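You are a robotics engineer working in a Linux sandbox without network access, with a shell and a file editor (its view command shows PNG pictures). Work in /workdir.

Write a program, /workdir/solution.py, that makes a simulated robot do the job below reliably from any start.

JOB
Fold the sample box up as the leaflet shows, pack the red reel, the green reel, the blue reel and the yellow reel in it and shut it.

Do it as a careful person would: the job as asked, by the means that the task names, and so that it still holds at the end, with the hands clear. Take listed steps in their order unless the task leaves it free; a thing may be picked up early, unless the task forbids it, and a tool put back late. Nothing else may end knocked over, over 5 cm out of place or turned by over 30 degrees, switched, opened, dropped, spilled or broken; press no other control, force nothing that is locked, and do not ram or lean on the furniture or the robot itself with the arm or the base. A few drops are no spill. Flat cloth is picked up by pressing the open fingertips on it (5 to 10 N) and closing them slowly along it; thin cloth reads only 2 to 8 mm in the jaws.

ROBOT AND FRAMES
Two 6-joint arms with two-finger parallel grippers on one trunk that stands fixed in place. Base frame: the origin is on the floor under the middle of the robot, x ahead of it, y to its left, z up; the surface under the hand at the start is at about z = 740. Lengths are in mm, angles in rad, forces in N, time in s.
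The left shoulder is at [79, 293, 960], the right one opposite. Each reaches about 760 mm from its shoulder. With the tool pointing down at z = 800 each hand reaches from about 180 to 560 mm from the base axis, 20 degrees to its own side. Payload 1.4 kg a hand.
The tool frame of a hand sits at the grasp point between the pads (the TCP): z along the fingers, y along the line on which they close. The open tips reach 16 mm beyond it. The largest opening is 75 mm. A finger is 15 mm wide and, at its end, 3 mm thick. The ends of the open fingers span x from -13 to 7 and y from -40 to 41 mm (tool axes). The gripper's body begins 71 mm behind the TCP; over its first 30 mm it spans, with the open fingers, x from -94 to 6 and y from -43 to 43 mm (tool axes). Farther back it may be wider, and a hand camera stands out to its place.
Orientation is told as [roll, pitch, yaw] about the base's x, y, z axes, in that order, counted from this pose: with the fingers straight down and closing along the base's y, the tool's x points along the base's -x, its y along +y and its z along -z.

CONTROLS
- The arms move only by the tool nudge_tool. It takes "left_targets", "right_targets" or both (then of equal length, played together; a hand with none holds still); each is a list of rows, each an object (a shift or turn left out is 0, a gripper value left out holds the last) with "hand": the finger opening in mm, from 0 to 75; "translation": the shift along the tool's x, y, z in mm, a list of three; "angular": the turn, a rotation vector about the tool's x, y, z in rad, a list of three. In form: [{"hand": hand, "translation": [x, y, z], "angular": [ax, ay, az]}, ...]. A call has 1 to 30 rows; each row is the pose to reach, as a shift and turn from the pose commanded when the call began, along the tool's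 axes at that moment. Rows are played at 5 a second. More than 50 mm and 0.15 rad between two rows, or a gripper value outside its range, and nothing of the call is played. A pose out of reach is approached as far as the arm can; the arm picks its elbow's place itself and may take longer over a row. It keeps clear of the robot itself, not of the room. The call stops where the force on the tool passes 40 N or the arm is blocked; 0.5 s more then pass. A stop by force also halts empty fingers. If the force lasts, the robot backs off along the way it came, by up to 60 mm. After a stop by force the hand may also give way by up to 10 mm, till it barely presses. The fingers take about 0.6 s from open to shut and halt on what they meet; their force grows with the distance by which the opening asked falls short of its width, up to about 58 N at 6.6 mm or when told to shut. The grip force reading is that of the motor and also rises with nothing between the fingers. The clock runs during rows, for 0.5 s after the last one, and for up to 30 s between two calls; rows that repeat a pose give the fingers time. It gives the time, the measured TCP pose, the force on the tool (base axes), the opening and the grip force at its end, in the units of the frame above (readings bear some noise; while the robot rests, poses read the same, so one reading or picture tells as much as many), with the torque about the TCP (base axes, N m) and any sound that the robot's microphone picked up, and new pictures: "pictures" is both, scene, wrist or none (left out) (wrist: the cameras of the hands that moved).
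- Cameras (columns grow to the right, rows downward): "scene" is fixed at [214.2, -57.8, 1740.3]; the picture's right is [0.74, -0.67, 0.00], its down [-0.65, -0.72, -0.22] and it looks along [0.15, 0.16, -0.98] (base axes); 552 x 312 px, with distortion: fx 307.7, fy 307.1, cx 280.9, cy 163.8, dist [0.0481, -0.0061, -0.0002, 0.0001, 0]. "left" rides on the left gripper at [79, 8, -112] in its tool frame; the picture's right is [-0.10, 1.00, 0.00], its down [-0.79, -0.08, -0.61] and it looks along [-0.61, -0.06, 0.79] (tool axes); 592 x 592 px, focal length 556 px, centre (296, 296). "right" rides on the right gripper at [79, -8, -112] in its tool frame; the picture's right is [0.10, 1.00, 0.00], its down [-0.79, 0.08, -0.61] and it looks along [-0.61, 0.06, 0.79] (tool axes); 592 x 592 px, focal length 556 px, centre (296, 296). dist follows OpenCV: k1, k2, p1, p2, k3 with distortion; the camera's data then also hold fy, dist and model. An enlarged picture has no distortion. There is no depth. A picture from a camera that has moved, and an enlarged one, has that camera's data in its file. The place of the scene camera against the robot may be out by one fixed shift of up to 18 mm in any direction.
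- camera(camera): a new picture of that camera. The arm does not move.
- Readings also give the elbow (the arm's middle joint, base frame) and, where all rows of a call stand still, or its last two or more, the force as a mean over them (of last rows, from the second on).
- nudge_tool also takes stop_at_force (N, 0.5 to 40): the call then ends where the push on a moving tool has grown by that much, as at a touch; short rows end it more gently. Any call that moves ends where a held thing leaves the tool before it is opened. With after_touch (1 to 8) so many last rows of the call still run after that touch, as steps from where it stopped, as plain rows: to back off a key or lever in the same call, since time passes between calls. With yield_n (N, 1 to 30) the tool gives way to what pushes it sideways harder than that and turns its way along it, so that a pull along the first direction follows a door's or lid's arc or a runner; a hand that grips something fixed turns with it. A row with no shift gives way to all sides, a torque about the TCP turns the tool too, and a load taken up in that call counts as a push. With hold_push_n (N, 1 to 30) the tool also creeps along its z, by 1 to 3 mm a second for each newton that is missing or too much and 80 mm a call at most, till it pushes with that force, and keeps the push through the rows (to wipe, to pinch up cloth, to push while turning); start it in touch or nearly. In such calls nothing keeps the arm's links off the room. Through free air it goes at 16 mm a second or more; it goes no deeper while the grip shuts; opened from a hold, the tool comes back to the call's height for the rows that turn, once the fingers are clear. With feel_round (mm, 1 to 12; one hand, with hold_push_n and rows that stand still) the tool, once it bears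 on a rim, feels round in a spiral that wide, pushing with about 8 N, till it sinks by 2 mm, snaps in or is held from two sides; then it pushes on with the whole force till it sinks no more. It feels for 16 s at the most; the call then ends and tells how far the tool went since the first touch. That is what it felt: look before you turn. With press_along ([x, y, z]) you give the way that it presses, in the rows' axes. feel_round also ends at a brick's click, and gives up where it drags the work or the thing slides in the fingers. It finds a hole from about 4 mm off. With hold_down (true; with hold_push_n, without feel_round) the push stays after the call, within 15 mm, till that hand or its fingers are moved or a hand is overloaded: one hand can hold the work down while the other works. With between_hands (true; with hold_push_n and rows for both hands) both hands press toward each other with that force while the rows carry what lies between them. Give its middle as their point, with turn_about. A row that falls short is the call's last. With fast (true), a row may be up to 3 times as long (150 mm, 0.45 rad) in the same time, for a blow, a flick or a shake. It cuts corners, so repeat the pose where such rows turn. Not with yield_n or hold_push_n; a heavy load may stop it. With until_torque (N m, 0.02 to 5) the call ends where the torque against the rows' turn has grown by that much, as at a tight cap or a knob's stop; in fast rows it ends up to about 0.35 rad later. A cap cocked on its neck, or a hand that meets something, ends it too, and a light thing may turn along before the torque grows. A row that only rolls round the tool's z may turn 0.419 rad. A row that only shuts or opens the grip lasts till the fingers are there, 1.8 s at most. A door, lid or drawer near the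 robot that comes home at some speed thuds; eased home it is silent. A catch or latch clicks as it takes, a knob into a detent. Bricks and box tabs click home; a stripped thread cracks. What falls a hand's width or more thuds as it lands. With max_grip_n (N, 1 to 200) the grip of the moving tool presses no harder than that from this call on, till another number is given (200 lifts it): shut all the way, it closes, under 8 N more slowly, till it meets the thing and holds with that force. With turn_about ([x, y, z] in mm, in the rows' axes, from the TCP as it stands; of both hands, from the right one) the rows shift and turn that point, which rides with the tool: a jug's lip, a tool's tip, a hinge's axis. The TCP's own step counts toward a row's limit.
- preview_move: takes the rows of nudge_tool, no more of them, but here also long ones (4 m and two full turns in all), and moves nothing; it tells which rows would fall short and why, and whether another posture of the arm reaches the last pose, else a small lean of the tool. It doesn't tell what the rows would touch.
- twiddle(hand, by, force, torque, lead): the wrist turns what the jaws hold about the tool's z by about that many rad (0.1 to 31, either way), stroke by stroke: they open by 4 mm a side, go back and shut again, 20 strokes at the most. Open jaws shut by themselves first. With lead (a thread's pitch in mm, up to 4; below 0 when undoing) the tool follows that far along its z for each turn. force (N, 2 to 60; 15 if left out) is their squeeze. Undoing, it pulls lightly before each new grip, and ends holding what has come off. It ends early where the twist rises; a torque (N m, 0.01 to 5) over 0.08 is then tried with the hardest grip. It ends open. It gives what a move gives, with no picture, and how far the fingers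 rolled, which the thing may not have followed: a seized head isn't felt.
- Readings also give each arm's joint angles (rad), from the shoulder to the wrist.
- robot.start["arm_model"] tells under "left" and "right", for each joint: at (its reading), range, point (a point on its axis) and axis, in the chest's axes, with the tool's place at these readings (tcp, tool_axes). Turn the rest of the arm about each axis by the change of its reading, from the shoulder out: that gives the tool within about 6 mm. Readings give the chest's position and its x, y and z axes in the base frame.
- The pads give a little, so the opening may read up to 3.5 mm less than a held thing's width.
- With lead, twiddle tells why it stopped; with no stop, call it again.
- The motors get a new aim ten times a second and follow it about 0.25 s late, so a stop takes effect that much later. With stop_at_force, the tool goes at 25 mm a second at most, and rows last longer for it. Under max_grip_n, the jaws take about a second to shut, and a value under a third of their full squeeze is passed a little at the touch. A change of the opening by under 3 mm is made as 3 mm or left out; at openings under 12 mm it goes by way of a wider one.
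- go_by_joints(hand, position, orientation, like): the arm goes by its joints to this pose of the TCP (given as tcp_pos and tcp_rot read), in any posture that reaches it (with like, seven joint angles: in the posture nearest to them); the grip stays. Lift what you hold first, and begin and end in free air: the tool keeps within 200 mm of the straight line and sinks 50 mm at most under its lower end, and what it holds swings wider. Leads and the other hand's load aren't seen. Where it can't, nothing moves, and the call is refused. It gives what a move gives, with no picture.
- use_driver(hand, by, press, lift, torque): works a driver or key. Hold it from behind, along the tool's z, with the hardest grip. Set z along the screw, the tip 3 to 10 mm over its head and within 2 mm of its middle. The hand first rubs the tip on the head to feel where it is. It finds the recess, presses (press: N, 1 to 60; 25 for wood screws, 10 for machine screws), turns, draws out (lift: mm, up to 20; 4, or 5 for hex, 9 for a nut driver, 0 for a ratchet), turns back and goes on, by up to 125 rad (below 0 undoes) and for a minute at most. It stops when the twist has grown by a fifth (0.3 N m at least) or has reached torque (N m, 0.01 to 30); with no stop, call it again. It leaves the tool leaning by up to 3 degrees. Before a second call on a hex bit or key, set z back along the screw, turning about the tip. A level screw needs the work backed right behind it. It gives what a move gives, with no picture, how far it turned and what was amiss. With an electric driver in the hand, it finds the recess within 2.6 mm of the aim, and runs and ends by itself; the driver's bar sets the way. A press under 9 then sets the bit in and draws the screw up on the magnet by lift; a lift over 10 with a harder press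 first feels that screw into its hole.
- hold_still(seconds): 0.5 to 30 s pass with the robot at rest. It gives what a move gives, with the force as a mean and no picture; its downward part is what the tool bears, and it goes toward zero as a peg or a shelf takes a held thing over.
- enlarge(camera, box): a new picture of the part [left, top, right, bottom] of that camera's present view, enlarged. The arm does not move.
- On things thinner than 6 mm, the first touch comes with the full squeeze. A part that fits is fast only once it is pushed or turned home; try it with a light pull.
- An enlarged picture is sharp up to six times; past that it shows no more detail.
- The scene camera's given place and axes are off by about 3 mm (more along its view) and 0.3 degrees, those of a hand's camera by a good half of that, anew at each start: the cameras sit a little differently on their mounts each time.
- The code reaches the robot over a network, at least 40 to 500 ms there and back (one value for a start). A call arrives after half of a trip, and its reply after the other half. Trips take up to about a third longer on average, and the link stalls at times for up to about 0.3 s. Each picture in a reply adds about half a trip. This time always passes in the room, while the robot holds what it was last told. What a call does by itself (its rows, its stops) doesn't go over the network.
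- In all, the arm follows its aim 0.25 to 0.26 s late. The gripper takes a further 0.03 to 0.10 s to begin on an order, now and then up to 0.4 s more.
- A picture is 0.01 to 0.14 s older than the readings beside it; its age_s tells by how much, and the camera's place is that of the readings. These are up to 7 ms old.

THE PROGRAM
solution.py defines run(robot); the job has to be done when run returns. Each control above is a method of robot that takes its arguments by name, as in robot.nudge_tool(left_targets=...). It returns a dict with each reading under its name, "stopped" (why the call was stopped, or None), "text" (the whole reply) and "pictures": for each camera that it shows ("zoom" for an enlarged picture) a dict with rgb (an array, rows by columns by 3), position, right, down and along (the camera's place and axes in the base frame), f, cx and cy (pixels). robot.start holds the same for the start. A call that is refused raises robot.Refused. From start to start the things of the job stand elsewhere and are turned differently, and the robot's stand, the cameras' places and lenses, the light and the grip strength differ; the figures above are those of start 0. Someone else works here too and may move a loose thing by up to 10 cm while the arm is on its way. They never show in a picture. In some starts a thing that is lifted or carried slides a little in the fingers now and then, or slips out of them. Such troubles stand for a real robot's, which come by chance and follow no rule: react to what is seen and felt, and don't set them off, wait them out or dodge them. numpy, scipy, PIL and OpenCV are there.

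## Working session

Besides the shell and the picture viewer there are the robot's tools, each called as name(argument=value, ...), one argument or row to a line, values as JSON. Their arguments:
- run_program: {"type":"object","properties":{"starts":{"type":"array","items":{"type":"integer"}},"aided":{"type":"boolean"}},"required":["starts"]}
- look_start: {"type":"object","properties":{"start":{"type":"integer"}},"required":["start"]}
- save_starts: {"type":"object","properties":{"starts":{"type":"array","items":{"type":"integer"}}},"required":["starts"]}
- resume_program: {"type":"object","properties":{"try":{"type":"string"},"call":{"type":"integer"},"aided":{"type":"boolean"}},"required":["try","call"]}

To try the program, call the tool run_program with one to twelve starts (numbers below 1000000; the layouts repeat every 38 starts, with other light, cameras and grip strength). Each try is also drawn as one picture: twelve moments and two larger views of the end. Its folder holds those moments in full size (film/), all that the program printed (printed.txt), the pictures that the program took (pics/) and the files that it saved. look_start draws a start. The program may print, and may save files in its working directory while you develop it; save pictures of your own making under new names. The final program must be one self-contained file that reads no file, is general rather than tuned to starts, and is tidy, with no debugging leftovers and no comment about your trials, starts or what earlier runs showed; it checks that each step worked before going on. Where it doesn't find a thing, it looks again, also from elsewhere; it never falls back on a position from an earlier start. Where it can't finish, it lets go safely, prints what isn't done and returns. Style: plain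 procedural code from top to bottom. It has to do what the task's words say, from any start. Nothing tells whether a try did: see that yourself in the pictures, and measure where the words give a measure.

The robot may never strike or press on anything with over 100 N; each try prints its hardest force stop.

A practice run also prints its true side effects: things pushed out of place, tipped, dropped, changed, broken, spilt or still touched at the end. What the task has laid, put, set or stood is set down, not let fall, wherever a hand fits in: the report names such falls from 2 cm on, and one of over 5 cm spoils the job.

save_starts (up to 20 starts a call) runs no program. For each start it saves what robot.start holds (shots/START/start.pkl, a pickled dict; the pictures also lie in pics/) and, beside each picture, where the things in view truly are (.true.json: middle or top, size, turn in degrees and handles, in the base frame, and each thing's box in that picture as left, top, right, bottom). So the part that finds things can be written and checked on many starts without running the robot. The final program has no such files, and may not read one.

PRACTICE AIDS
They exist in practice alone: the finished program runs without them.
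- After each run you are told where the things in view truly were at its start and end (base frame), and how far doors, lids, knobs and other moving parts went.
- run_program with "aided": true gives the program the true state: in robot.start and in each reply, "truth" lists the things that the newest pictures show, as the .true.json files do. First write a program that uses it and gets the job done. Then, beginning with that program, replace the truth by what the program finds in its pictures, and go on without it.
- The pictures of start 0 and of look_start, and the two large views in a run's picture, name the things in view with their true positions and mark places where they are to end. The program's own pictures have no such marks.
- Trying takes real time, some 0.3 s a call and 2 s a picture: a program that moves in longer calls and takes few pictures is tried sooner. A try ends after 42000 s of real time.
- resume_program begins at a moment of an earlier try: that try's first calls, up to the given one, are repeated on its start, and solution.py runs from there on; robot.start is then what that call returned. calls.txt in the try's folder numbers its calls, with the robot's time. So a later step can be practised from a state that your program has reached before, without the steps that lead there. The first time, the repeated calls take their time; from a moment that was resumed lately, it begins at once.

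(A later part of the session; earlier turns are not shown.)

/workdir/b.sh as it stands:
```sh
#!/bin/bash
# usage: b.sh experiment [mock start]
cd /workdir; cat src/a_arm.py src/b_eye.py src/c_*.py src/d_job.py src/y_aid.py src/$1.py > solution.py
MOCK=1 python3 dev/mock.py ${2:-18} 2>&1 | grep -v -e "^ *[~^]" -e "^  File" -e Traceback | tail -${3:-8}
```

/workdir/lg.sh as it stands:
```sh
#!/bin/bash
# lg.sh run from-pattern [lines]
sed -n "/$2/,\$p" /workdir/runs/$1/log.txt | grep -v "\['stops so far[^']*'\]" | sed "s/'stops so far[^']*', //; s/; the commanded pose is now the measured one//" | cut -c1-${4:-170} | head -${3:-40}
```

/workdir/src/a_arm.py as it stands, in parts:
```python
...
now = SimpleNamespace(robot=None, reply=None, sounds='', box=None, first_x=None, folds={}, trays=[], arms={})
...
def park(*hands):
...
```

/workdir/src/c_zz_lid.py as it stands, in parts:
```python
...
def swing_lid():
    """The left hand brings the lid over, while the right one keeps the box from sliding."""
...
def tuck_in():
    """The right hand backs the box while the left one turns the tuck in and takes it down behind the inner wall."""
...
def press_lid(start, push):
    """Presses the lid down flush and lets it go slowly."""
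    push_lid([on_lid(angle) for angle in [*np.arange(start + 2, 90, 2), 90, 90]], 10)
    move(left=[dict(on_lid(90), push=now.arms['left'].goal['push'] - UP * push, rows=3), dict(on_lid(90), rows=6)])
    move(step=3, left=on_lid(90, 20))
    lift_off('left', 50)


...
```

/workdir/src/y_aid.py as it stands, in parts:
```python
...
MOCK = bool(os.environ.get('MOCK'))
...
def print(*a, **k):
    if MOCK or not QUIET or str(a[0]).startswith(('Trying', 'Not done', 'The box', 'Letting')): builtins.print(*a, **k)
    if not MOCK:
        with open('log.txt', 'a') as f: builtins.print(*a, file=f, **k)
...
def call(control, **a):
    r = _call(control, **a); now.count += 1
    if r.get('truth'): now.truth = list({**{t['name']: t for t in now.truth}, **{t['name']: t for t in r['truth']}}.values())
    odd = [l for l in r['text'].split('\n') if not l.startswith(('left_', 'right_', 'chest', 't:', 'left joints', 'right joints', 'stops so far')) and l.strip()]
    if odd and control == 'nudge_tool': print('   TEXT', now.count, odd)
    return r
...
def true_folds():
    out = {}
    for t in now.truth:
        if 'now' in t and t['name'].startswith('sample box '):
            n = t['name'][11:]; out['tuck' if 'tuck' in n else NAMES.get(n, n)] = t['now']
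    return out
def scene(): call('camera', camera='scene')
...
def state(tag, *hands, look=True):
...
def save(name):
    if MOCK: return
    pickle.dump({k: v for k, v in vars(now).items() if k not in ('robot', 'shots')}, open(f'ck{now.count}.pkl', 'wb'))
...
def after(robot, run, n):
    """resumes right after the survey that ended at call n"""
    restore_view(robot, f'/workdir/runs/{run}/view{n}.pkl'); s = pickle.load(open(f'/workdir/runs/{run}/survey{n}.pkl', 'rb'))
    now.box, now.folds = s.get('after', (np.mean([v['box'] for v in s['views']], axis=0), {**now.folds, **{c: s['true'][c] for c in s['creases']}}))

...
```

run_program(
  starts=[6,9,10,11,13,15],
  aided=true,
)

```text
start 6: the program ran to its end; ended at 1792 s after 783 calls; force stops 0; side effects: none; picture: runs/135_start6/film.png
truly, at the start (base frame, mm): sample box middle [430.0, 7.0, 741.0], turned -105.0 degrees; reel middle [405.0, 309.0, 754.0], turned -101.0 degrees; sample box inside top [432.0, 6.0, 743.0], turned -105.0 degrees; reel middle [493.0, 291.0, 754.0], turned -101.0 degrees; reel middle [506.0, -311.0, 754.0], turned -137.0 degrees; reel middle [567.0, -377.0, 754.0], turned -137.0 degrees; sample box left front ear middle [364.0, 134.0, 741.0], turned to -0.0 degrees (shut 90.0, open 0.0); sample box inner wall middle [285.0, 46.0, 741.0], turned to 0.0 degrees (shut 90.0, open 0.0); sample box wall top middle [311.0, 39.0, 741.0], turned to -0.0 degrees (shut 90.0, open 0.0); sample box front wall middle [338.0, 32.0, 741.0], turned to -0.0 degrees (shut 90.0, open 0.0); sample box left side middle [458.0, 109.0, 741.0], turned to -0.0 degrees (shut 90.0, open 0.0); sample box right front ear middle [308.0, -70.0, 741.0], turned to -0.0 degrees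 (shut 90.0, open 0.0); first sample tray middle [449.0, 300.0, 746.0], turned -101.0 degrees; sample box right side middle [402.0, -95.0, 741.0], turned to -0.0 degrees (shut 90.0, open 0.0); sample box left back ear middle [550.0, 83.0, 741.0], turned to 0.0 degrees (shut 90.0, open 0.0); sample box back wall middle [523.0, -18.0, 741.0], turned to -0.0 degrees (shut 90.0, open 0.0)
truly, at the end (base frame, mm): sample box middle [372.0, -2.0, 741.0], turned -91.0 degrees; first sample tray middle [449.0, 300.0, 746.0], turned -101.0 degrees; sample box right side middle [371.0, -83.0, 766.0], turned to 90.1 degrees (shut 90.0, open 0.0); sample box right lid wing middle [375.0, -78.0, 773.0], turned to 91.5 degrees (shut 90.0, open 0.0); sample box left side middle [373.0, 80.0, 766.0], turned to 89.8 degrees (shut 90.0, open 0.0); sample box left front ear middle [304.0, 51.0, 766.0], turned to 89.6 degrees (shut 90.0, open 0.0); sample box left lid wing middle [377.0, 75.0, 773.0], turned to 90.1 degrees (shut 90.0, open 0.0); sample box wall top middle [304.0, -1.0, 790.0], turned to 86.9 degrees (shut 90.0, open 0.0); second sample tray middle [536.0, -344.0, 746.0], turned -137.0 degrees; sample box lid flap middle [312.0, -1.0, 773.0], turned to 87.9 degrees (shut 90.0, open 0.0); sample box front wall middle [300.0, -1.0, 766.0], turned to 89.4 degrees (shut 90.0, open 0.0); sample box inner wall middle [307.0, -1.0, 766.0], turned to 92.2 degrees (shut 90.0, open 0.0); sample box lid middle [379.0, -2.0, 791.0], turned to 91.6 degrees (shut 90.0, open 0.0); sample box back wall middle [445.0, -2.0, 766.0], turned to 87.3 degrees (shut 90.0, open 0.0)
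truly, parts that move: sample box left front ear turns from 90 (shut) to 0 (open) degrees: -0 at the start, -27.8 to 172 on the way, 89.6 at the end; sample box inner wall turns from 90 (shut) to 0 (open) degrees: 0 at the start, 0 to 109.7 on the way, 92.2 at the end; sample box wall top turns from 90 (shut) to 0 (open) degrees: -0 at the start, -0 to 97 on the way, 86.9 at the end; sample box front wall turns from 90 (shut) to 0 (open) degrees: -0 at the start, -0 to 90.7 on the way, 89.4 at the end; sample box left side turns from 90 (shut) to 0 (open) degrees: -0 at the start, -0 to 146.4 on the way, 89.8 at the end; sample box right front ear turns from 90 (shut) to 0 (open) degrees: -0 at the start, -25.6 to 172 on the way, 89.6 at the end; sample box right side turns from 90 (shut) to 0 (open) degrees: -0 at the start, -0 to 145.6 on the way, 90.1 at the end; sample box left back ear turns from 90 (shut) to 0 (open) degrees: 0 at the start, -27.7 to 172 on the way, 89.4 at the end
The box is folded, packed and shut.

start 9: the program ran to its end; ended at 1936 s after 820 calls; force stops 0; side effects: none; picture: runs/135_start9/film.png
truly, at the start (base frame, mm): sample box middle [367.0, -59.0, 741.0], turned -116.0 degrees; reel middle [523.0, 202.0, 754.0], turned 83.0 degrees; sample box inside top [369.0, -59.0, 743.0], turned -116.0 degrees; reel middle [434.0, 213.0, 754.0], turned 83.0 degrees; reel middle [395.0, -315.0, 754.0], turned 179.0 degrees; reel middle [393.0, -405.0, 754.0], turned 179.0 degrees; sample box right side middle [321.0, -154.0, 741.0], turned to -0.0 degrees (shut 90.0, open 0.0); sample box right front ear middle [234.0, -111.0, 741.0], turned to -0.0 degrees (shut 90.0, open 0.0); sample box right back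 ear middle [407.0, -195.0, 741.0], turned to 0.0 degrees (shut 90.0, open 0.0); sample box front wall middle [281.0, -17.0, 741.0], turned to -0.0 degrees (shut 90.0, open 0.0); sample box wall top middle [256.0, -5.0, 741.0], turned to -0.0 degrees (shut 90.0, open 0.0); sample box back wall middle [453.0, -100.0, 741.0], turned to -0.0 degrees (shut 90.0, open 0.0); sample box inner wall middle [232.0, 7.0, 741.0], turned to 0.0 degrees (shut 90.0, open 0.0); sample box right lid wing middle [496.0, -227.0, 741.0], turned to 0.0 degrees (shut 90.0, open 0.0); second sample tray middle [394.0, -360.0, 746.0], turned 179.0 degrees; near end flap middle [450.0, 635.0, 741.0], turned to 150.0 degrees (shut 0.0, open 170.0)
truly, at the end (base frame, mm): sample box middle [369.0, 8.0, 741.0], turned -90.0 degrees; sample box inside top [371.0, 8.0, 743.0], turned -90.0 degrees; second sample tray middle [394.0, -360.0, 746.0], turned 179.0 degrees; sample box left front ear middle [300.0, 60.0, 766.0], turned to 89.6 degrees (shut 90.0, open 0.0); sample box left side middle [369.0, 90.0, 766.0], turned to 89.8 degrees (shut 90.0, open 0.0); sample box right side middle [369.0, -73.0, 766.0], turned to 89.9 degrees (shut 90.0, open 0.0); sample box left lid wing middle [373.0, 85.0, 770.0], turned to 90.1 degrees (shut 90.0, open 0.0); first sample tray middle [479.0, 208.0, 746.0], turned 83.0 degrees; sample box wall top middle [301.0, 8.0, 790.0], turned to 87.3 degrees (shut 90.0, open 0.0); sample box front wall middle [297.0, 8.0, 766.0], turned to 89.4 degrees (shut 90.0, open 0.0); sample box inner wall middle [304.0, 8.0, 766.0], turned to 91.8 degrees (shut 90.0, open 0.0); sample box lid flap middle [309.0, 8.0, 767.0], turned to 85.7 degrees (shut 90.0, open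 0.0); sample box lid middle [376.0, 8.0, 788.0], turned to 93.9 degrees (shut 90.0, open 0.0); sample box back wall middle [442.0, 8.0, 766.0], turned to 87.5 degrees (shut 90.0, open 0.0); near end flap middle [450.0, 635.0, 741.0], turned to 150.0 degrees (shut 0.0, open 170.0)
truly, parts that move: sample box right side turns from 90 (shut) to 0 (open) degrees: -0 at the start, -0 to 146.8 on the way, 89.9 at the end; sample box right front ear turns from 90 (shut) to 0 (open) degrees: -0 at the start, -27.9 to 172 on the way, 89.6 at the end; sample box right back ear turns from 90 (shut) to 0 (open) degrees: 0 at the start, -27.9 to 172 on the way, 89.4 at the end; sample box front wall turns from 90 (shut) to 0 (open) degrees: -0 at the start, -0 to 90.7 on the way, 89.4 at the end; sample box wall top turns from 90 (shut) to 0 (open) degrees: -0 at the start, -0 to 98 on the way, 87.3 at the end; sample box back wall turns from 90 (shut) to 0 (open) degrees: -0 at the start, -1 to 90.6 on the way, 87.5 at the end; sample box inner wall turns from 90 (shut) to 0 (open) degrees: 0 at the start, 0 to 110.8 on the way, 91.8 at the end; sample box right lid wing turns from 90 (shut) to 0 (open) degrees: 0 at the start, 0 to 162.8 on the way, 91.8 at the end
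The box is folded, packed and shut.

start 10: the program ran to its end; ended at 2007 s after 829 calls; force stops 0; side effects: none; picture: runs/135_start10/film.png
truly, at the start (base frame, mm): sample box middle [304.0, -37.0, 741.0], turned -108.0 degrees; reel middle [270.0, 273.0, 754.0], turned 176.0 degrees; sample box inside top [306.0, -37.0, 743.0], turned -108.0 degrees; reel middle [263.0, 183.0, 754.0], turned 176.0 degrees; reel middle [388.0, -281.0, 754.0], turned -134.0 degrees; reel middle [453.0, -343.0, 754.0], turned -134.0 degrees; sample box left side middle [337.0, 64.0, 741.0], turned to -0.0 degrees (shut 90.0, open 0.0); sample box left front ear middle [244.0, 94.0, 741.0], turned to -0.0 degrees (shut 90.0, open 0.0); sample box left back ear middle [427.0, 34.0, 741.0], turned to 0.0 degrees (shut 90.0, open 0.0); first sample tray middle [266.0, 228.0, 746.0], turned 176.0 degrees; sample box front wall middle [213.0, -7.0, 741.0], turned to -0.0 degrees (shut 90.0, open 0.0); sample box wall top middle [187.0, 1.0, 741.0], turned to -0.0 degrees (shut 90.0, open 0.0); sample box back wall middle [395.0, -67.0, 741.0], turned to -0.0 degrees (shut 90.0, open 0.0); sample box right side middle [271.0, -137.0, 741.0], turned to -0.0 degrees (shut 90.0, open 0.0); sample box right back ear middle [362.0, -167.0, 741.0], turned to 0.0 degrees (shut 90.0, open 0.0); sample box inner wall middle [161.0, 10.0, 741.0], turned to 0.0 degrees (shut 90.0, open 0.0)
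truly, at the end (base frame, mm): sample box middle [230.0, 2.0, 741.0], turned -90.0 degrees; reel middle [254.0, 39.0, 753.0], turned -109.0 degrees; sample box inside top [232.0, 2.0, 743.0], turned -90.0 degrees; reel middle [200.0, 39.0, 753.0], turned -116.0 degrees; reel middle [250.0, -28.0, 753.0], turned -143.0 degrees; reel middle [196.0, -29.0, 753.0], turned -123.0 degrees; first sample tray middle [266.0, 228.0, 746.0], turned 176.0 degrees; second sample tray middle [421.0, -312.0, 746.0], turned -134.0 degrees; sample box right lid wing middle [353.0, -76.0, 829.0], turned to 90.7 degrees (shut 90.0, open 0.0); sample box left lid wing middle [354.0, 78.0, 829.0], turned to 90.4 degrees (shut 90.0, open 0.0); sample box left side middle [230.0, 83.0, 766.0], turned to 89.7 degrees (shut 90.0, open 0.0); sample box right side middle [230.0, -80.0, 766.0], turned to 89.0 degrees (shut 90.0, open 0.0); sample box left back ear middle [297.0, 56.0, 766.0], turned to 94.0 degrees (shut 90.0, open 0.0); sample box right back ear middle [296.0, -54.0, 766.0], turned to 93.4 degrees (shut 90.0, open 0.0); sample box lid flap middle [380.0, 1.0, 899.0], turned to 54.1 degrees (shut 90.0, open 0.0); sample box lid middle [369.0, 1.0, 820.0], turned to 51.3 degrees (shut 90.0, open 0.0)
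truly, parts that move: sample box left side turns from 90 (shut) to 0 (open) degrees: -0 at the start, -0 to 145.2 on the way, 89.7 at the end; sample box left front ear turns from 90 (shut) to 0 (open) degrees: -0 at the start, -24.2 to 172 on the way, 89.6 at the end; sample box left back ear turns from 90 (shut) to 0 (open) degrees: 0 at the start, -24.1 to 172 on the way, 94 at the end; sample box front wall turns from 90 (shut) to 0 (open) degrees: -0 at the start, -0 to 90.7 on the way, 89.4 at the end; sample box wall top turns from 90 (shut) to 0 (open) degrees: -0 at the start, -0 to 98 on the way, 87.1 at the end; sample box back wall turns from 90 (shut) to 0 (open) degrees: -0 at the start, -1 to 90.6 on the way, 19.1 at the end; sample box right side turns from 90 (shut) to 0 (open) degrees: -0 at the start, -0 to 144.5 on the way, 89 at the end; sample box right back ear turns from 90 (shut) to 0 (open) degrees: 0 at the start, -22.5 to 172 on the way, 93.4 at the end
Trying to pack the red reel: a move was stopped in row 5 (left hand): the held thing left the tool; the commanded pose is now the measured one.
Trying to shut the lid: the lid has caught on something.
Trying to shut the lid: the box is not as it should be.
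Trying to shut the lid: the box is not as it should be.
Not done: shut the lid.

start 11: the program ran to its end; ended at 2111 s after 894 calls; force stops 0; side effects: none; picture: runs/135_start11/film.png
truly, at the start (base frame, mm): sample box middle [412.0, 100.0, 741.0], turned -81.0 degrees; reel middle [439.0, 366.0, 754.0], turned 114.0 degrees; sample box inside top [413.0, 100.0, 743.0], turned -81.0 degrees; reel middle [357.0, 329.0, 754.0], turned 114.0 degrees; reel middle [409.0, -188.0, 754.0], turned 85.0 degrees; reel middle [320.0, -180.0, 754.0], turned 85.0 degrees; sample box right front ear middle [332.0, -20.0, 741.0], turned to -0.0 degrees (shut 90.0, open 0.0); sample box inner wall middle [263.0, 77.0, 741.0], turned to 0.0 degrees (shut 90.0, open 0.0); sample box wall top middle [290.0, 81.0, 741.0], turned to -0.0 degrees (shut 90.0, open 0.0); sample box front wall middle [317.0, 85.0, 741.0], turned to -0.0 degrees (shut 90.0, open 0.0); sample box right side middle [428.0, -5.0, 741.0], turned to -0.0 degrees (shut 90.0, open 0.0); second sample tray middle [365.0, -184.0, 746.0], turned 85.0 degrees; sample box left front ear middle [299.0, 189.0, 741.0], turned to -0.0 degrees (shut 90.0, open 0.0); sample box left side middle [396.0, 204.0, 741.0], turned to -0.0 degrees (shut 90.0, open 0.0); first sample tray middle [398.0, 347.0, 746.0], turned 114.0 degrees; sample box left back ear middle [490.0, 218.0, 741.0], turned to 0.0 degrees (shut 90.0, open 0.0)
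truly, at the end (base frame, mm): sample box middle [328.0, 8.0, 741.0], turned -91.0 degrees; sample box inside top [330.0, 8.0, 743.0], turned -91.0 degrees; first sample tray middle [398.0, 347.0, 746.0], turned 114.0 degrees; second sample tray middle [365.0, -184.0, 746.0], turned 85.0 degrees; sample box left side middle [330.0, 90.0, 766.0], turned to 89.9 degrees (shut 90.0, open 0.0); sample box left lid wing middle [332.0, 85.0, 771.0], turned to 89.8 degrees (shut 90.0, open 0.0); sample box left front ear middle [261.0, 62.0, 766.0], turned to 89.6 degrees (shut 90.0, open 0.0); sample box right side middle [327.0, -74.0, 766.0], turned to 89.2 degrees (shut 90.0, open 0.0); sample box wall top middle [260.0, 9.0, 790.0], turned to 87.2 degrees (shut 90.0, open 0.0); sample box lid flap middle [267.0, 9.0, 769.0], turned to 89.3 degrees (shut 90.0, open 0.0); sample box front wall middle [256.0, 10.0, 766.0], turned to 89.4 degrees (shut 90.0, open 0.0); sample box inner wall middle [263.0, 9.0, 766.0], turned to 92.0 degrees (shut 90.0, open 0.0); sample box lid middle [333.0, 8.0, 789.0], turned to 90.8 degrees (shut 90.0, open 0.0); sample box back wall middle [400.0, 7.0, 766.0], turned to 89.7 degrees (shut 90.0, open 0.0)
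truly, parts that move: sample box right front ear turns from 90 (shut) to 0 (open) degrees: -0 at the start, -27.9 to 172 on the way, 89.6 at the end; sample box inner wall turns from 90 (shut) to 0 (open) degrees: 0 at the start, 0 to 119.1 on the way, 92 at the end; sample box wall top turns from 90 (shut) to 0 (open) degrees: -0 at the start, -0 to 98.1 on the way, 87.2 at the end; sample box front wall turns from 90 (shut) to 0 (open) degrees: -0 at the start, -0 to 90.7 on the way, 89.4 at the end; sample box right side turns from 90 (shut) to 0 (open) degrees: -0 at the start, -0 to 146.8 on the way, 89.2 at the end; sample box left front ear turns from 90 (shut) to 0 (open) degrees: -0 at the start, -27.8 to 172 on the way, 89.6 at the end; sample box left side turns from 90 (shut) to 0 (open) degrees: -0 at the start, -0 to 146.3 on the way, 89.9 at the end; sample box left back ear turns from 90 (shut) to 0 (open) degrees: 0 at the start, -27.8 to 172 on the way, 90 at the end
Trying to shut the lid: the lid has caught on something.
The box is folded, packed and shut.

start 13: the program ran to its end; ended at 2253 s after 958 calls; force stops 0; side effects: none; picture: runs/135_start13/film.png
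truly, at the start (base frame, mm): sample box middle [401.0, 98.0, 741.0], turned -61.0 degrees; reel middle [461.0, 375.0, 754.0], turned 72.0 degrees; sample box inside top [403.0, 99.0, 743.0], turned -61.0 degrees; reel middle [376.0, 402.0, 754.0], turned 72.0 degrees; reel middle [395.0, -199.0, 754.0], turned 143.0 degrees; reel middle [341.0, -271.0, 754.0], turned 143.0 degrees; sample box left side middle [350.0, 190.0, 741.0], turned to -0.0 degrees (shut 90.0, open 0.0); sample box inner wall middle [269.0, 26.0, 741.0], turned to 0.0 degrees (shut 90.0, open 0.0); sample box right front ear middle [366.0, -42.0, 741.0], turned to -0.0 degrees (shut 90.0, open 0.0); sample box left front ear middle [265.0, 143.0, 741.0], turned to -0.0 degrees (shut 90.0, open 0.0); sample box wall top middle [293.0, 39.0, 741.0], turned to -0.0 degrees (shut 90.0, open 0.0); sample box left back ear middle [434.0, 236.0, 741.0], turned to 0.0 degrees (shut 90.0, open 0.0); sample box front wall middle [317.0, 52.0, 741.0], turned to -0.0 degrees (shut 90.0, open 0.0); first sample tray middle [418.0, 389.0, 746.0], turned 72.0 degrees; second sample tray middle [368.0, -235.0, 746.0], turned 143.0 degrees; sample box right side middle [452.0, 5.0, 741.0], turned to -0.0 degrees (shut 90.0, open 0.0)
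truly, at the end (base frame, mm): sample box middle [369.0, 0.0, 741.0], turned -91.0 degrees; sample box inside top [371.0, 0.0, 743.0], turned -91.0 degrees; second sample tray middle [368.0, -235.0, 746.0], turned 143.0 degrees; first sample tray middle [418.0, 389.0, 746.0], turned 72.0 degrees; sample box left side middle [371.0, 82.0, 766.0], turned to 90.0 degrees (shut 90.0, open 0.0); sample box right side middle [367.0, -81.0, 766.0], turned to 89.7 degrees (shut 90.0, open 0.0); sample box left lid wing middle [375.0, 77.0, 772.0], turned to 89.7 degrees (shut 90.0, open 0.0); sample box right lid wing middle [371.0, -77.0, 772.0], turned to 89.9 degrees (shut 90.0, open 0.0); sample box left front ear middle [302.0, 54.0, 766.0], turned to 89.6 degrees (shut 90.0, open 0.0); sample box wall top middle [300.0, 2.0, 790.0], turned to 87.1 degrees (shut 90.0, open 0.0); sample box lid flap middle [309.0, 2.0, 770.0], turned to 87.1 degrees (shut 90.0, open 0.0); sample box front wall middle [297.0, 2.0, 766.0], turned to 89.4 degrees (shut 90.0, open 0.0); sample box inner wall middle [304.0, 2.0, 766.0], turned to 92.1 degrees (shut 90.0, open 0.0); sample box lid middle [376.0, 0.0, 790.0], turned to 92.5 degrees (shut 90.0, open 0.0); sample box back wall middle [442.0, -2.0, 766.0], turned to 87.3 degrees (shut 90.0, open 0.0)
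truly, parts that move: sample box left side turns from 90 (shut) to 0 (open) degrees: -0 at the start, -0 to 146 on the way, 90 at the end; sample box inner wall turns from 90 (shut) to 0 (open) degrees: 0 at the start, 0 to 110.4 on the way, 92.1 at the end; sample box right front ear turns from 90 (shut) to 0 (open) degrees: -0 at the start, -29.4 to 172 on the way, 89.6 at the end; sample box left front ear turns from 90 (shut) to 0 (open) degrees: -0 at the start, -26.1 to 172 on the way, 89.6 at the end; sample box wall top turns from 90 (shut) to 0 (open) degrees: -0 at the start, -0 to 97.8 on the way, 87.1 at the end; sample box left back ear turns from 90 (shut) to 0 (open) degrees: 0 at the start, -26 to 172 on the way, 89.4 at the end; sample box front wall turns from 90 (shut) to 0 (open) degrees: -0 at the start, -0 to 90.7 on the way, 89.4 at the end; sample box right side turns from 90 (shut) to 0 (open) degrees: -0 at the start, -0 to 147.3 on the way, 89.7 at the end
Trying to lay the blank ready: the box does not stay in its place.
The box is folded, packed and shut.

start 15: the program ran to its end; ended at 1830 s after 779 calls; force stops 0; side effects: none; picture: runs/135_start15/film.png
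truly, at the start (base frame, mm): sample box middle [302.0, 13.0, 741.0], turned -82.0 degrees; reel middle [424.0, 364.0, 754.0], turned -142.0 degrees; sample box inside top [304.0, 13.0, 743.0], turned -82.0 degrees; reel middle [480.0, 293.0, 754.0], turned -142.0 degrees; reel middle [359.0, -273.0, 754.0], turned -109.0 degrees; reel middle [444.0, -303.0, 754.0], turned -109.0 degrees; sample box left back ear middle [382.0, 130.0, 741.0], turned to 0.0 degrees (shut 90.0, open 0.0); sample box left side middle [288.0, 117.0, 741.0], turned to -0.0 degrees (shut 90.0, open 0.0); sample box right side middle [316.0, -92.0, 741.0], turned to -0.0 degrees (shut 90.0, open 0.0); sample box right front ear middle [220.0, -105.0, 741.0], turned to -0.0 degrees (shut 90.0, open 0.0); sample box left lid wing middle [477.0, 132.0, 741.0], turned to 0.0 degrees (shut 90.0, open 0.0); sample box right back ear middle [411.0, -79.0, 741.0], turned to 0.0 degrees (shut 90.0, open 0.0); sample box left front ear middle [191.0, 104.0, 741.0], turned to -0.0 degrees (shut 90.0, open 0.0); first sample tray middle [452.0, 329.0, 746.0], turned -142.0 degrees; sample box back wall middle [397.0, 25.0, 741.0], turned to -0.0 degrees (shut 90.0, open 0.0); sample box front wall middle [207.0, 0.0, 741.0], turned to -0.0 degrees (shut 90.0, open 0.0)
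truly, at the end (base frame, mm): sample box middle [366.0, 9.0, 741.0], turned -92.0 degrees; second sample tray middle [402.0, -288.0, 746.0], turned -109.0 degrees; first sample tray middle [452.0, 329.0, 746.0], turned -142.0 degrees; sample box left front ear middle [299.0, 64.0, 765.0], turned to 89.6 degrees (shut 90.0, open 0.0); sample box left side middle [369.0, 91.0, 766.0], turned to 90.2 degrees (shut 90.0, open 0.0); sample box right side middle [363.0, -72.0, 766.0], turned to 89.1 degrees (shut 90.0, open 0.0); sample box left lid wing middle [372.0, 86.0, 773.0], turned to 90.4 degrees (shut 90.0, open 0.0); sample box right lid wing middle [367.0, -68.0, 773.0], turned to 89.6 degrees (shut 90.0, open 0.0); sample box wall top middle [297.0, 12.0, 790.0], turned to 86.6 degrees (shut 90.0, open 0.0); sample box lid flap middle [306.0, 11.0, 772.0], turned to 87.8 degrees (shut 90.0, open 0.0); sample box front wall middle [294.0, 12.0, 766.0], turned to 89.4 degrees (shut 90.0, open 0.0); sample box inner wall middle [301.0, 12.0, 766.0], turned to 92.5 degrees (shut 90.0, open 0.0); sample box lid middle [373.0, 9.0, 791.0], turned to 91.7 degrees (shut 90.0, open 0.0); sample box back wall middle [438.0, 7.0, 766.0], turned to 87.3 degrees (shut 90.0, open 0.0)
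truly, parts that move: sample box left back ear turns from 90 (shut) to 0 (open) degrees: 0 at the start, -27.9 to 172 on the way, 89.4 at the end; sample box left side turns from 90 (shut) to 0 (open) degrees: -0 at the start, -0 to 146.8 on the way, 90.2 at the end; sample box right side turns from 90 (shut) to 0 (open) degrees: -0 at the start, -0 to 145.5 on the way, 89.1 at the end; sample box right front ear turns from 90 (shut) to 0 (open) degrees: -0 at the start, -25.4 to 172 on the way, 89.6 at the end; sample box left lid wing turns from 90 (shut) to 0 (open) degrees: 0 at the start, 0 to 162.5 on the way, 90.4 at the end; sample box right back ear turns from 90 (shut) to 0 (open) degrees: 0 at the start, -25.3 to 172 on the way, 89.4 at the end; sample box left front ear turns from 90 (shut) to 0 (open) degrees: -0 at the start, -27.9 to 172 on the way, 89.6 at the end; sample box back wall turns from 90 (shut) to 0 (open) degrees: -0 at the start, -1.1 to 90.6 on the way, 87.3 at the end
The box is folded, packed and shut.
```

```bash
cd /workdir; ./lg.sh 135_start10 '== 10' 12 200; ./lg.sh 135_start10 '== 14' 30 200;  echo; ./lg.sh 135_start11 '== 14' 30 200; echo; ./lg.sh 135_start13 '== 0' 24 150; for s in 6 9 13 15; do ./lg.sh 135_start$s '== 14' 12 170 | grep -v "see #.*  2$"; done
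```

```text
== 10 pack the red reel #584
  see #588 l 358,0,0 err -7.9,-3.6,-0.8  2
   TEXT 597 ['stopped in row 5 (left hand): the held thing left the tool']
Trying to pack the red reel: a move was stopped in row 5 (left hand): the held thing left the tool.
  see #608 l 358,1,0 err -7.8,-3.3,-0.7  2
  see #624 l 358,0,0 err -7.8,-3.8,-0.9  2
== 11 pack the green reel #625
  see #629 l 358,1,0 err -7.7,-3.4,-0.6  2
  see #645 l 358,1,0 err -7.7,-3.3,-0.7  2
== 12 pack the blue reel #646
  see #650 r 358,2,0 err -7.6,-1.9,-0.8  2
  see #664 r 359,2,0 err -7.3,-2.1,-0.8  2
== 14 shut the lid #684
  see #688 l 358,0,0 err -8.0,-3.9,-0.7  2
  see #699 l 369,-1,-1 err -7.9,-3.8,-0.7  2
    swing_lid #746 l e[0,1,1] F[2,0,2] o62.4 g0 | 376,3,741 y2 t0 back=56 lbe=92 lid=61 tuck=50
   TEXT 764 ['stopped in row 2 (left hand): the held thing left the tool']
   TEXT 768 ['stopped in row 2 (left hand): the held thing left the tool']
   TEXT 772 ['stopped in row 2 (left hand): the held thing left the tool']
   TEXT 774 ['stopped in row 2 (left hand): the held thing left the tool']
   TEXT 780 ['stopped in row 2 (left hand): the held thing left the tool']
Trying to shut the lid: the lid has caught on something.
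  no fit 793
  no fit 795
  no fit 797
  locate 332,-2,6 err 102.5,-4.5,6.0
  no fit 801
  no fit 803
Trying to shut the lid: the box is not as it should be.
  no fit 819
Trying to shut the lid: the box is not as it should be.
Not done: shut the lid.

== 14 shut the lid #783
  see #787 l 361,1,0 err 15.9,7.7,1.5  2
  see #798 l 370,2,-0 err 16.0,7.8,1.9  2
    swing_lid #846 l e[0,1,1] F[3,-1,2] o62.1 g1 | 352,-5,741 y-1 t0 back=52 inner=92 lbe=91 lw=90 lid=60 rbe=91
   TEXT 866 ['stopped in row 2 (left hand): the held thing left the tool']
   TEXT 870 ['stopped in row 2 (left hand): the held thing left the tool']
   TEXT 874 ['stopped in row 2 (left hand): the held thing left the tool']
Trying to shut the lid: the lid has caught on something.
  see #893 l 349,14,2 err 20.8,5.7,2.5 back=87(90) lid=95(91) 2
The box is folded, packed and shut.

== 0 lay the blank ready #2
  locate 402,100,29 err 1.5,2.0,-0.5
  no match 27
  cal 11 0.65 397,97,29 err -4.4,-0.6,-0.1
  tray [414. 390.] [[418.0, 389.0], [368.0, -235.0]]
  tray [ 364. -234.] [[418.0, 389.0], [368.0, -235.0]]
  see #45 l 397,97,29 err -3.5,-1.2,-0.0  2
  no fit 55
  no fit 57
  no fit 59
  locate 388,42,12 err 1.5,2.5,0.0
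  see #65 l 382,39,12 err -4.0,-1.4,0.1  2
  see #76 l 368,37,8 err -3.6,-1.5,-0.2  2
  see #88 l 368,37,8 err -3.7,-1.5,0.6  2
  see #100 l 368,37,8 err -4.5,-1.1,0.5  2
  see #112 l 368,37,8 err -3.3,-1.4,0.5  2
Trying to lay the blank ready: the box does not stay in its place.
  locate 372,40,8 err 1.5,2.0,0.5
  cal 14 0.83 369,39,8 err -2.2,0.5,0.6
  tray [414. 392.] [[368.0, -235.0], [418.0, 389.0]]
  tray [ 367. -238.] [[368.0, -235.0], [418.0, 389.0]]
  see #174 l 369,38,8 err -1.9,-0.1,0.6  2
  see #186 l 365,35,6 err -1.9,0.0,0.2  2
  cal 14 0.8 364,35,6 err -2.8,0.1,0.2
== 14 shut the lid #653
    swing_lid #720 l e[0,0,2] F[2,1,2] o62.0 g0 | 371,6,741 y3 t0 back=91 lw=90 lid=62
   TEXT 736 ['stopped in row 2 (left hand): the held thing left the tool']
   TEXT 743 ['stopped in row 2 (left hand): the held thing left the tool']
    tuck_in #762 l e[-2,4,-6] F[-2,0,1] o67.1 g0 | 372,-2,741 y-1 t0 back=87 lbe=89 lid=90 rbe=89 tuck=89
  see #782 l 375,-7,-1 err 2.9,-4.7,0.3 back=87(87) lid=97(92) 2
  WRONG lid
The box is folded, packed and shut.
== 14 shut the lid #695
    swing_lid #765 l e[0,0,0] F[3,-1,1] o62.3 g0 | 366,11,741 y4 t0 back=57 lw=90 lid=62
    tuck_in #802 l e[2,2,-5] F[-2,0,1] o66.8 g0 | 369,8,741 y0 t0 back=87 lbe=89 lid=90 rbe=89 tuck=89
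  see #819 l 375,-3,-2 err 6.5,-10.9,-1.9 back=87(88) lid=95(94) 2
The box is folded, packed and shut.
== 14 shut the lid #836
    swing_lid #898 l e[-1,0,0] F[2,-1,2] o61.7 g0 | 370,5,741 y0 t0 back=56 lid=61 rbe=90
   TEXT 913 ['stopped in row 2 (left hand): the held thing left the tool']
    tuck_in #937 l e[0,3,-5] F[-2,1,2] o66.3 g0 | 369,0,741 y-1 t0 back=87 lbe=89 lid=89 tuck=90
  see #957 l 371,-2,0 err 2.2,-1.7,1.0 back=87(87) lid=95(92) 2
The box is folded, packed and shut.
== 14 shut the lid #657
    swing_lid #721 l e[0,1,1] F[0,1,2] o61.8 g0 | 367,13,741 y2 t0 back=91 inner=92 ls=90 lw=90 lid=63 rbe=91
   TEXT 737 ['stopped in row 2 (left hand): the held thing left the tool']
    tuck_in #758 l e[1,6,-5] F[-2,1,2] o66.2 g0 | 366,9,741 y-2 t0 back=87 lbe=89 lid=90 tuck=89
  see #778 l 374,-0,-2 err 8.1,-9.0,-0.1 back=87(87) lid=97(92) 2
  WRONG lid
The box is folded, packed and shut.
```

```bash
cd /workdir; cat >> src/y_aid.py <<'E'

def trace_lid(every=1):
    global push_lid
    plain = push_lid
    def push_lid(ways, most, backed=False):
        for i, w in enumerate(ways):
            try: plain([w], most, backed)
            finally:
                if not MOCK and (backed and i % every == 0 or i == len(ways) - 1):
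                    now.truth = []
                    call('camera', camera='left'); f = true_folds()
                    if 'back' not in f or 'lid' not in f: scene()
                    f = true_folds(); now.shown = {**vars(now).get('shown', {}), **f}
                    state(f'{i} {now.arms["left"].goal["push"].round()} {now.arms["right"].goal["push"].round()[0]} {[round(f.get(n, 0)) for n in ("back", "lid", "tuck")]}', 'left', 'right', look=False)
E
cat > src/e1.py <<'E'
QUIET = True
def run(robot):
    after(robot, '135_start10', 699)
    park('left'); swing_lid(); save(''); print('ck', now.count)
    trace_lid()
    try: tuck_in(); press_lid(84, 0); park('left')
    except Trouble as t: print(t)
    state('end')
E
./b.sh e1 10 3
```

```text
ck 745
   ARMS 60 4 [[348.0, 29.0, 843.0], [457.0, 12.0, 804.0]] ([(3, -84, 65, -62), (3, -84, 65, -62)], [421.0, 14.0, 939.0])
mock ok 80 calls
```

```bash
cd /workdir; GAP=40 ./b.sh e1 10 26 | cut -c1-150; sed -n 25,50p dev/mock.py
```

```text
   ARMS 33 18 [[353.0, 43.0, 910.0], [285.0, -2.0, 802.0]] ([(3, -22, -25, 20), (3, -84, 65, -62)], [319.0, 10.0, 911.0])
   ARMS 34 15 [[348.0, 43.0, 906.0], [285.0, -2.0, 802.0]] ([(3, -22, -25, 20), (3, -84, 65, -62)], [314.0, 10.0, 908.0])
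   ARMS 35 14 [[343.0, 43.0, 903.0], [285.0, -2.0, 802.0]] ([(3, -22, -25, 20), (3, -84, 65, -62)], [309.0, 10.0, 905.0])
   ARMS 36 13 [[338.0, 43.0, 899.0], [285.0, -2.0, 802.0]] ([(3, -22, -25, 20), (3, -84, 65, -62)], [304.0, 10.0, 901.0])
   ARMS 37 23 [[338.0, 43.0, 899.0], [277.0, -7.0, 809.0]] ([(3, -24, 23, -29), (3, -84, 65, -62)], [285.0, 38.0, 942.0])
ck 745
   ARMS 51 32 [[325.0, 29.0, 845.0], [457.0, 12.0, 804.0]] ([(3, -84, 65, -62), (3, -84, 65, -62)], [391.0, 13.0, 946.0])
   ARMS 52 37 [[323.0, 29.0, 840.0], [457.0, 12.0, 804.0]] ([(3, -84, 65, -62), (3, -84, 65, -62)], [384.0, 12.0, 944.0])
   ARMS 53 38 [[325.0, 29.0, 838.0], [457.0, 12.0, 804.0]] ([(3, -84, 65, -62), (3, -84, 65, -62)], [383.0, 12.0, 943.0])
   ARMS 54 37 [[327.0, 30.0, 834.0], [457.0, 12.0, 804.0]] ([(3, -84, 65, -62), (3, -84, 65, -62)], [382.0, 12.0, 940.0])
   ARMS 55 30 [[336.0, 30.0, 835.0], [457.0, 12.0, 804.0]] ([(3, -84, 65, -62), (3, -84, 65, -62)], [391.0, 14.0, 942.0])
   ARMS 56 27 [[335.0, 29.0, 837.0], [457.0, 12.0, 804.0]] ([(3, -84, 65, -62), (3, -84, 65, -62)], [394.0, 13.0, 943.0])
   ARMS 57 23 [[338.0, 29.0, 838.0], [457.0, 12.0, 804.0]] ([(3, -84, 65, -62), (3, -84, 65, -62)], [399.0, 13.0, 942.0])
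   ARMS 58 18 [[341.0, 29.0, 839.0], [457.0, 12.0, 804.0]] ([(3, -84, 65, -62), (3, -84, 65, -62)], [405.0, 14.0, 942.0])
   ARMS 59 11 [[344.0, 29.0, 841.0], [457.0, 12.0, 804.0]] ([(3, -84, 65, -62), (3, -84, 65, -62)], [412.0, 14.0, 941.0])
   ARMS 60 4 [[348.0, 29.0, 843.0], [457.0, 12.0, 804.0]] ([(3, -84, 65, -62), (3, -84, 65, -62)], [421.0, 14.0, 939.0])
   ARMS 61 15 [[343.0, 28.0, 844.0], [457.0, 12.0, 804.0]] ([(3, -84, 65, -62), (3, -84, 65, -62)], [411.0, 12.0, 944.0])
   ARMS 62 18 [[342.0, 28.0, 840.0], [457.0, 12.0, 804.0]] ([(3, -84, 65, -62), (3, -84, 65, -62)], [406.0, 13.0, 942.0])
   ARMS 63 21 [[340.0, 28.0, 836.0], [457.0, 12.0, 804.0]] ([(3, -84, 65, -62), (3, -84, 65, -62)], [401.0, 13.0, 941.0])
   ARMS 64 25 [[339.0, 28.0, 832.0], [457.0, 12.0, 804.0]] ([(3, -84, 65, -62), (3, -84, 65, -62)], [395.0, 12.0, 939.0])
   ARMS 65 29 [[338.0, 28.0, 828.0], [457.0, 12.0, 804.0]] ([(3, -84, 65, -62), (3, -84, 65, -62)], [390.0, 12.0, 937.0])
   ARMS 66 33 [[337.0, 28.0, 824.0], [457.0, 12.0, 804.0]] ([(3, -84, 65, -62), (3, -84, 65, -62)], [386.0, 12.0, 935.0])
   ARMS 67 37 [[336.0, 28.0, 820.0], [457.0, 12.0, 804.0]] ([(3, -84, 65, -62), (3, -84, 65, -62)], [381.0, 12.0, 933.0])
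   ARMS 69 17 [[329.0, 37.0, 814.0], [457.0, 12.0, 804.0]] ([(3, -84, 65, -62), (3, -84, 65, -62)], [419.0, 14.0, 894.0])
   ARMS 70 23 [[329.0, 37.0, 814.0], [474.0, 6.0, 796.0]] ([(3, -84, 65, -62), (3, -84, 65, -62)], [419.0, 14.0, 894.0])
mock ok 80 calls
            rows=a[h+'_targets'];assert 1<=len(rows)<=30;p0,R=s.pose[h];last=s.pose[h];bad=set();gap=99;where=[]
            for w in rows:
                p=p0+R@w.get('translation',[0,0,0]);Rn=R@Rot.from_rotvec(w.get('angular',[0,0,0])).as_matrix()
                assert np.linalg.norm(p-last[0])<=50 and np.linalg.norm(rotvec(last[1].T@Rn))<=.15,'long row';last=p,Rn
                s.q[h],e,mg=ik(s.m[h],p,Rn,s.q[h])
                if e>1 or mg.min()<0:bad.add(f'limit j{mg.argmin()}' if mg.min()<0 else 'reach')
                o=w.get('hand',s.r[h+'_opening']);assert 0<=w.get('hand',0)<=75;o=69 if o==0 and s.r[h+'_opening']>=66 and p[2]<765 else max(o,2.5);s.r[h+'_opening']=o
                T[h].append((s.q[h],p,Rn,o));c=o/2+3.5;V=np.array([[7,c,16],[-8,c,16],[7,c+23,-60],[-80,c+23,-60],[-94,max(c+23,43),-75],[7,72,-100],[86,45,-108],[100,20,-125],[7,20,-100]])
                V=np.r_[V,V*[1,-1,1]]@Rn.T+p;t=np.linspace(0,1,12)[:,None,None];n=len(V)//2
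                P=np.concatenate([(V[[i,i+n]]*t+V[[j,j+n]]*(1-t)).reshape(-1,3) for i,j in[(0,2),(1,3),(3,4),(2,5),(6,7),(6,8)]])
                z=P[(P[:,2]>775)&(P[:,2]<856),0]
                if len(z) and z.min()<166:gap,where=min((gap,where),(z.min()-164,p.round().tolist()));bad.add('platform')
            if bad:print('   MOCK',s.n,h,bad,round(gap),where or p.round())
            s.pose[h]=last
        B=[]
        for h,t in T.items():
            t=t*(len(rows)//len(t));fs=[link_frames(s.m[h]['pt'],s.m[h]['ax'],s.m[h]['at'],*r[:3]) for r in t]
            B.append(balls(HAND,(np.array([[f[0] for f in g] for g in fs]),np.array([[f[1] for f in g] for g in fs])),np.array([r[3] for r in t]),h))
        g=gaps(*B)
        if g.min()<float(os.environ.get('GAP',10)):print('   ARMS',s.n,round(g.min()),[T[h][min(g.argmin(),len(T[h])-1)][1].round().tolist() for h in T],near(B,g.argmin()))
        k=a.get('pictures');return s.out({'wrist':hs,'both':hs+['scene'],'scene':['scene']}.get(k,()))
    def go_by_joints(s,hand,position,orientation,like=None):
        s.pose[hand]=np.array(position),rpy(orientation);s.q[hand]=ik(s.m[hand],*s.pose[hand],s.q[hand],200)[0];return s.out()
    def adopt(s,now):
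        s.r=dict(now.reply);s.truth=now.truth
        for h,a in now.arms.items():
```

resume_program(
  try="135_start10",
  call=699,
  aided=true,
)

```text
start 10: the program ran to its end; ended at 1890 s after 85 calls; force stops 0; side effects: sample box lid is still touched; sample box flap is still touched; picture: runs/136_start10/film.png
truly, at the start (base frame, mm): sample box middle [304.0, -37.0, 741.0], turned -108.0 degrees; reel middle [270.0, 273.0, 754.0], turned 176.0 degrees; sample box inside top [306.0, -37.0, 743.0], turned -108.0 degrees; reel middle [263.0, 183.0, 754.0], turned 176.0 degrees; reel middle [388.0, -281.0, 754.0], turned -134.0 degrees; reel middle [453.0, -343.0, 754.0], turned -134.0 degrees; sample box left side middle [337.0, 64.0, 741.0], turned to -0.0 degrees (shut 90.0, open 0.0); sample box left front ear middle [244.0, 94.0, 741.0], turned to -0.0 degrees (shut 90.0, open 0.0); sample box left back ear middle [427.0, 34.0, 741.0], turned to 0.0 degrees (shut 90.0, open 0.0); first sample tray middle [266.0, 228.0, 746.0], turned 176.0 degrees; sample box front wall middle [213.0, -7.0, 741.0], turned to -0.0 degrees (shut 90.0, open 0.0); sample box wall top middle [187.0, 1.0, 741.0], turned to -0.0 degrees (shut 90.0, open 0.0); sample box back wall middle [395.0, -67.0, 741.0], turned to -0.0 degrees (shut 90.0, open 0.0); sample box right side middle [271.0, -137.0, 741.0], turned to -0.0 degrees (shut 90.0, open 0.0); sample box right back ear middle [362.0, -167.0, 741.0], turned to 0.0 degrees (shut 90.0, open 0.0); sample box inner wall middle [161.0, 10.0, 741.0], turned to 0.0 degrees (shut 90.0, open 0.0)
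truly, at the end (base frame, mm): sample box middle [360.0, 1.0, 741.0], turned -89.0 degrees; reel middle [398.0, -31.0, 753.0], turned -137.0 degrees; sample box back wall middle [431.0, 2.0, 766.0], turned to 90.5 degrees (shut 90.0, open 0.0); sample box lid flap middle [299.0, 0.0, 811.0], turned to 91.8 degrees (shut 90.0, open 0.0); sample box lid middle [367.0, 1.0, 810.0], turned to 71.8 degrees (shut 90.0, open 0.0); sample box wall top middle [291.0, 0.0, 790.0], turned to 87.6 degrees (shut 90.0, open 0.0); sample box left lid wing middle [358.0, 78.0, 793.0], turned to 90.4 degrees (shut 90.0, open 0.0); sample box right back ear middle [429.0, -53.0, 766.0], turned to 90.1 degrees (shut 90.0, open 0.0); sample box inner wall middle [295.0, 0.0, 766.0], turned to 91.6 degrees (shut 90.0, open 0.0); sample box left front ear middle [290.0, 52.0, 766.0], turned to 89.6 degrees (shut 90.0, open 0.0); sample box front wall middle [288.0, 0.0, 766.0], turned to 89.4 degrees (shut 90.0, open 0.0); sample box left side middle [358.0, 82.0, 766.0], turned to 89.9 degrees (shut 90.0, open 0.0); sample box right side middle [361.0, -81.0, 766.0], turned to 89.0 degrees (shut 90.0, open 0.0); first sample tray middle [266.0, 228.0, 746.0], turned 176.0 degrees; second sample tray middle [421.0, -312.0, 746.0], turned -134.0 degrees; sample box leaflet middle [785.0, -38.0, 873.0], turned -91.0 degrees
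truly, parts that move: sample box left side turns from 90 (shut) to 0 (open) degrees: -0 at the start, -0 to 145.2 on the way, 89.9 at the end; sample box left front ear turns from 90 (shut) to 0 (open) degrees: -0 at the start, -24.2 to 172 on the way, 89.6 at the end; sample box left back ear turns from 90 (shut) to 0 (open) degrees: 0 at the start, -24.1 to 172 on the way, 90.1 at the end; sample box front wall turns from 90 (shut) to 0 (open) degrees: -0 at the start, -0 to 90.7 on the way, 89.4 at the end; sample box wall top turns from 90 (shut) to 0 (open) degrees: -0 at the start, -0 to 98 on the way, 87.6 at the end; sample box back wall turns from 90 (shut) to 0 (open) degrees: -0 at the start, -1 to 90.6 on the way, 90.5 at the end; sample box right side turns from 90 (shut) to 0 (open) degrees: -0 at the start, -0 to 144.5 on the way, 89 at the end; sample box right back ear turns from 90 (shut) to 0 (open) degrees: 0 at the start, -22.5 to 172 on the way, 90.1 at the end
```

```bash
cd /workdir; ls; ls src; wc -l src/*; ls runs | tail -5
```

```text
b.sh
ck
dev
gap.sh
go.sh
lg.sh
mk.sh
mont.py
pics
rect.py
runs
shots
solution.py
src
start0
summ.py
a_arm.py
b_eye.py
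c_steps.py
c_z_front.py
c_zy_reels.py
c_zz_lid.py
d_job.py
e0.py
e1.py
e2.py
e3.py
e4.py
e5.py
e6.py
e7.py
e8.py
e9.py
y_aid.py
  410 src/a_arm.py
  427 src/b_eye.py
  326 src/c_steps.py
  123 src/c_z_front.py
  116 src/c_zy_reels.py
  165 src/c_zz_lid.py
   40 src/d_job.py
    5 src/e0.py
    8 src/e1.py
   14 src/e2.py
   20 src/e3.py
   15 src/e4.py
   32 src/e5.py
    8 src/e6.py
   11 src/e7.py
   11 src/e8.py
   24 src/e9.py
  226 src/y_aid.py
 1981 total
135_start13
135_start15
135_start6
135_start9
136_start10
```

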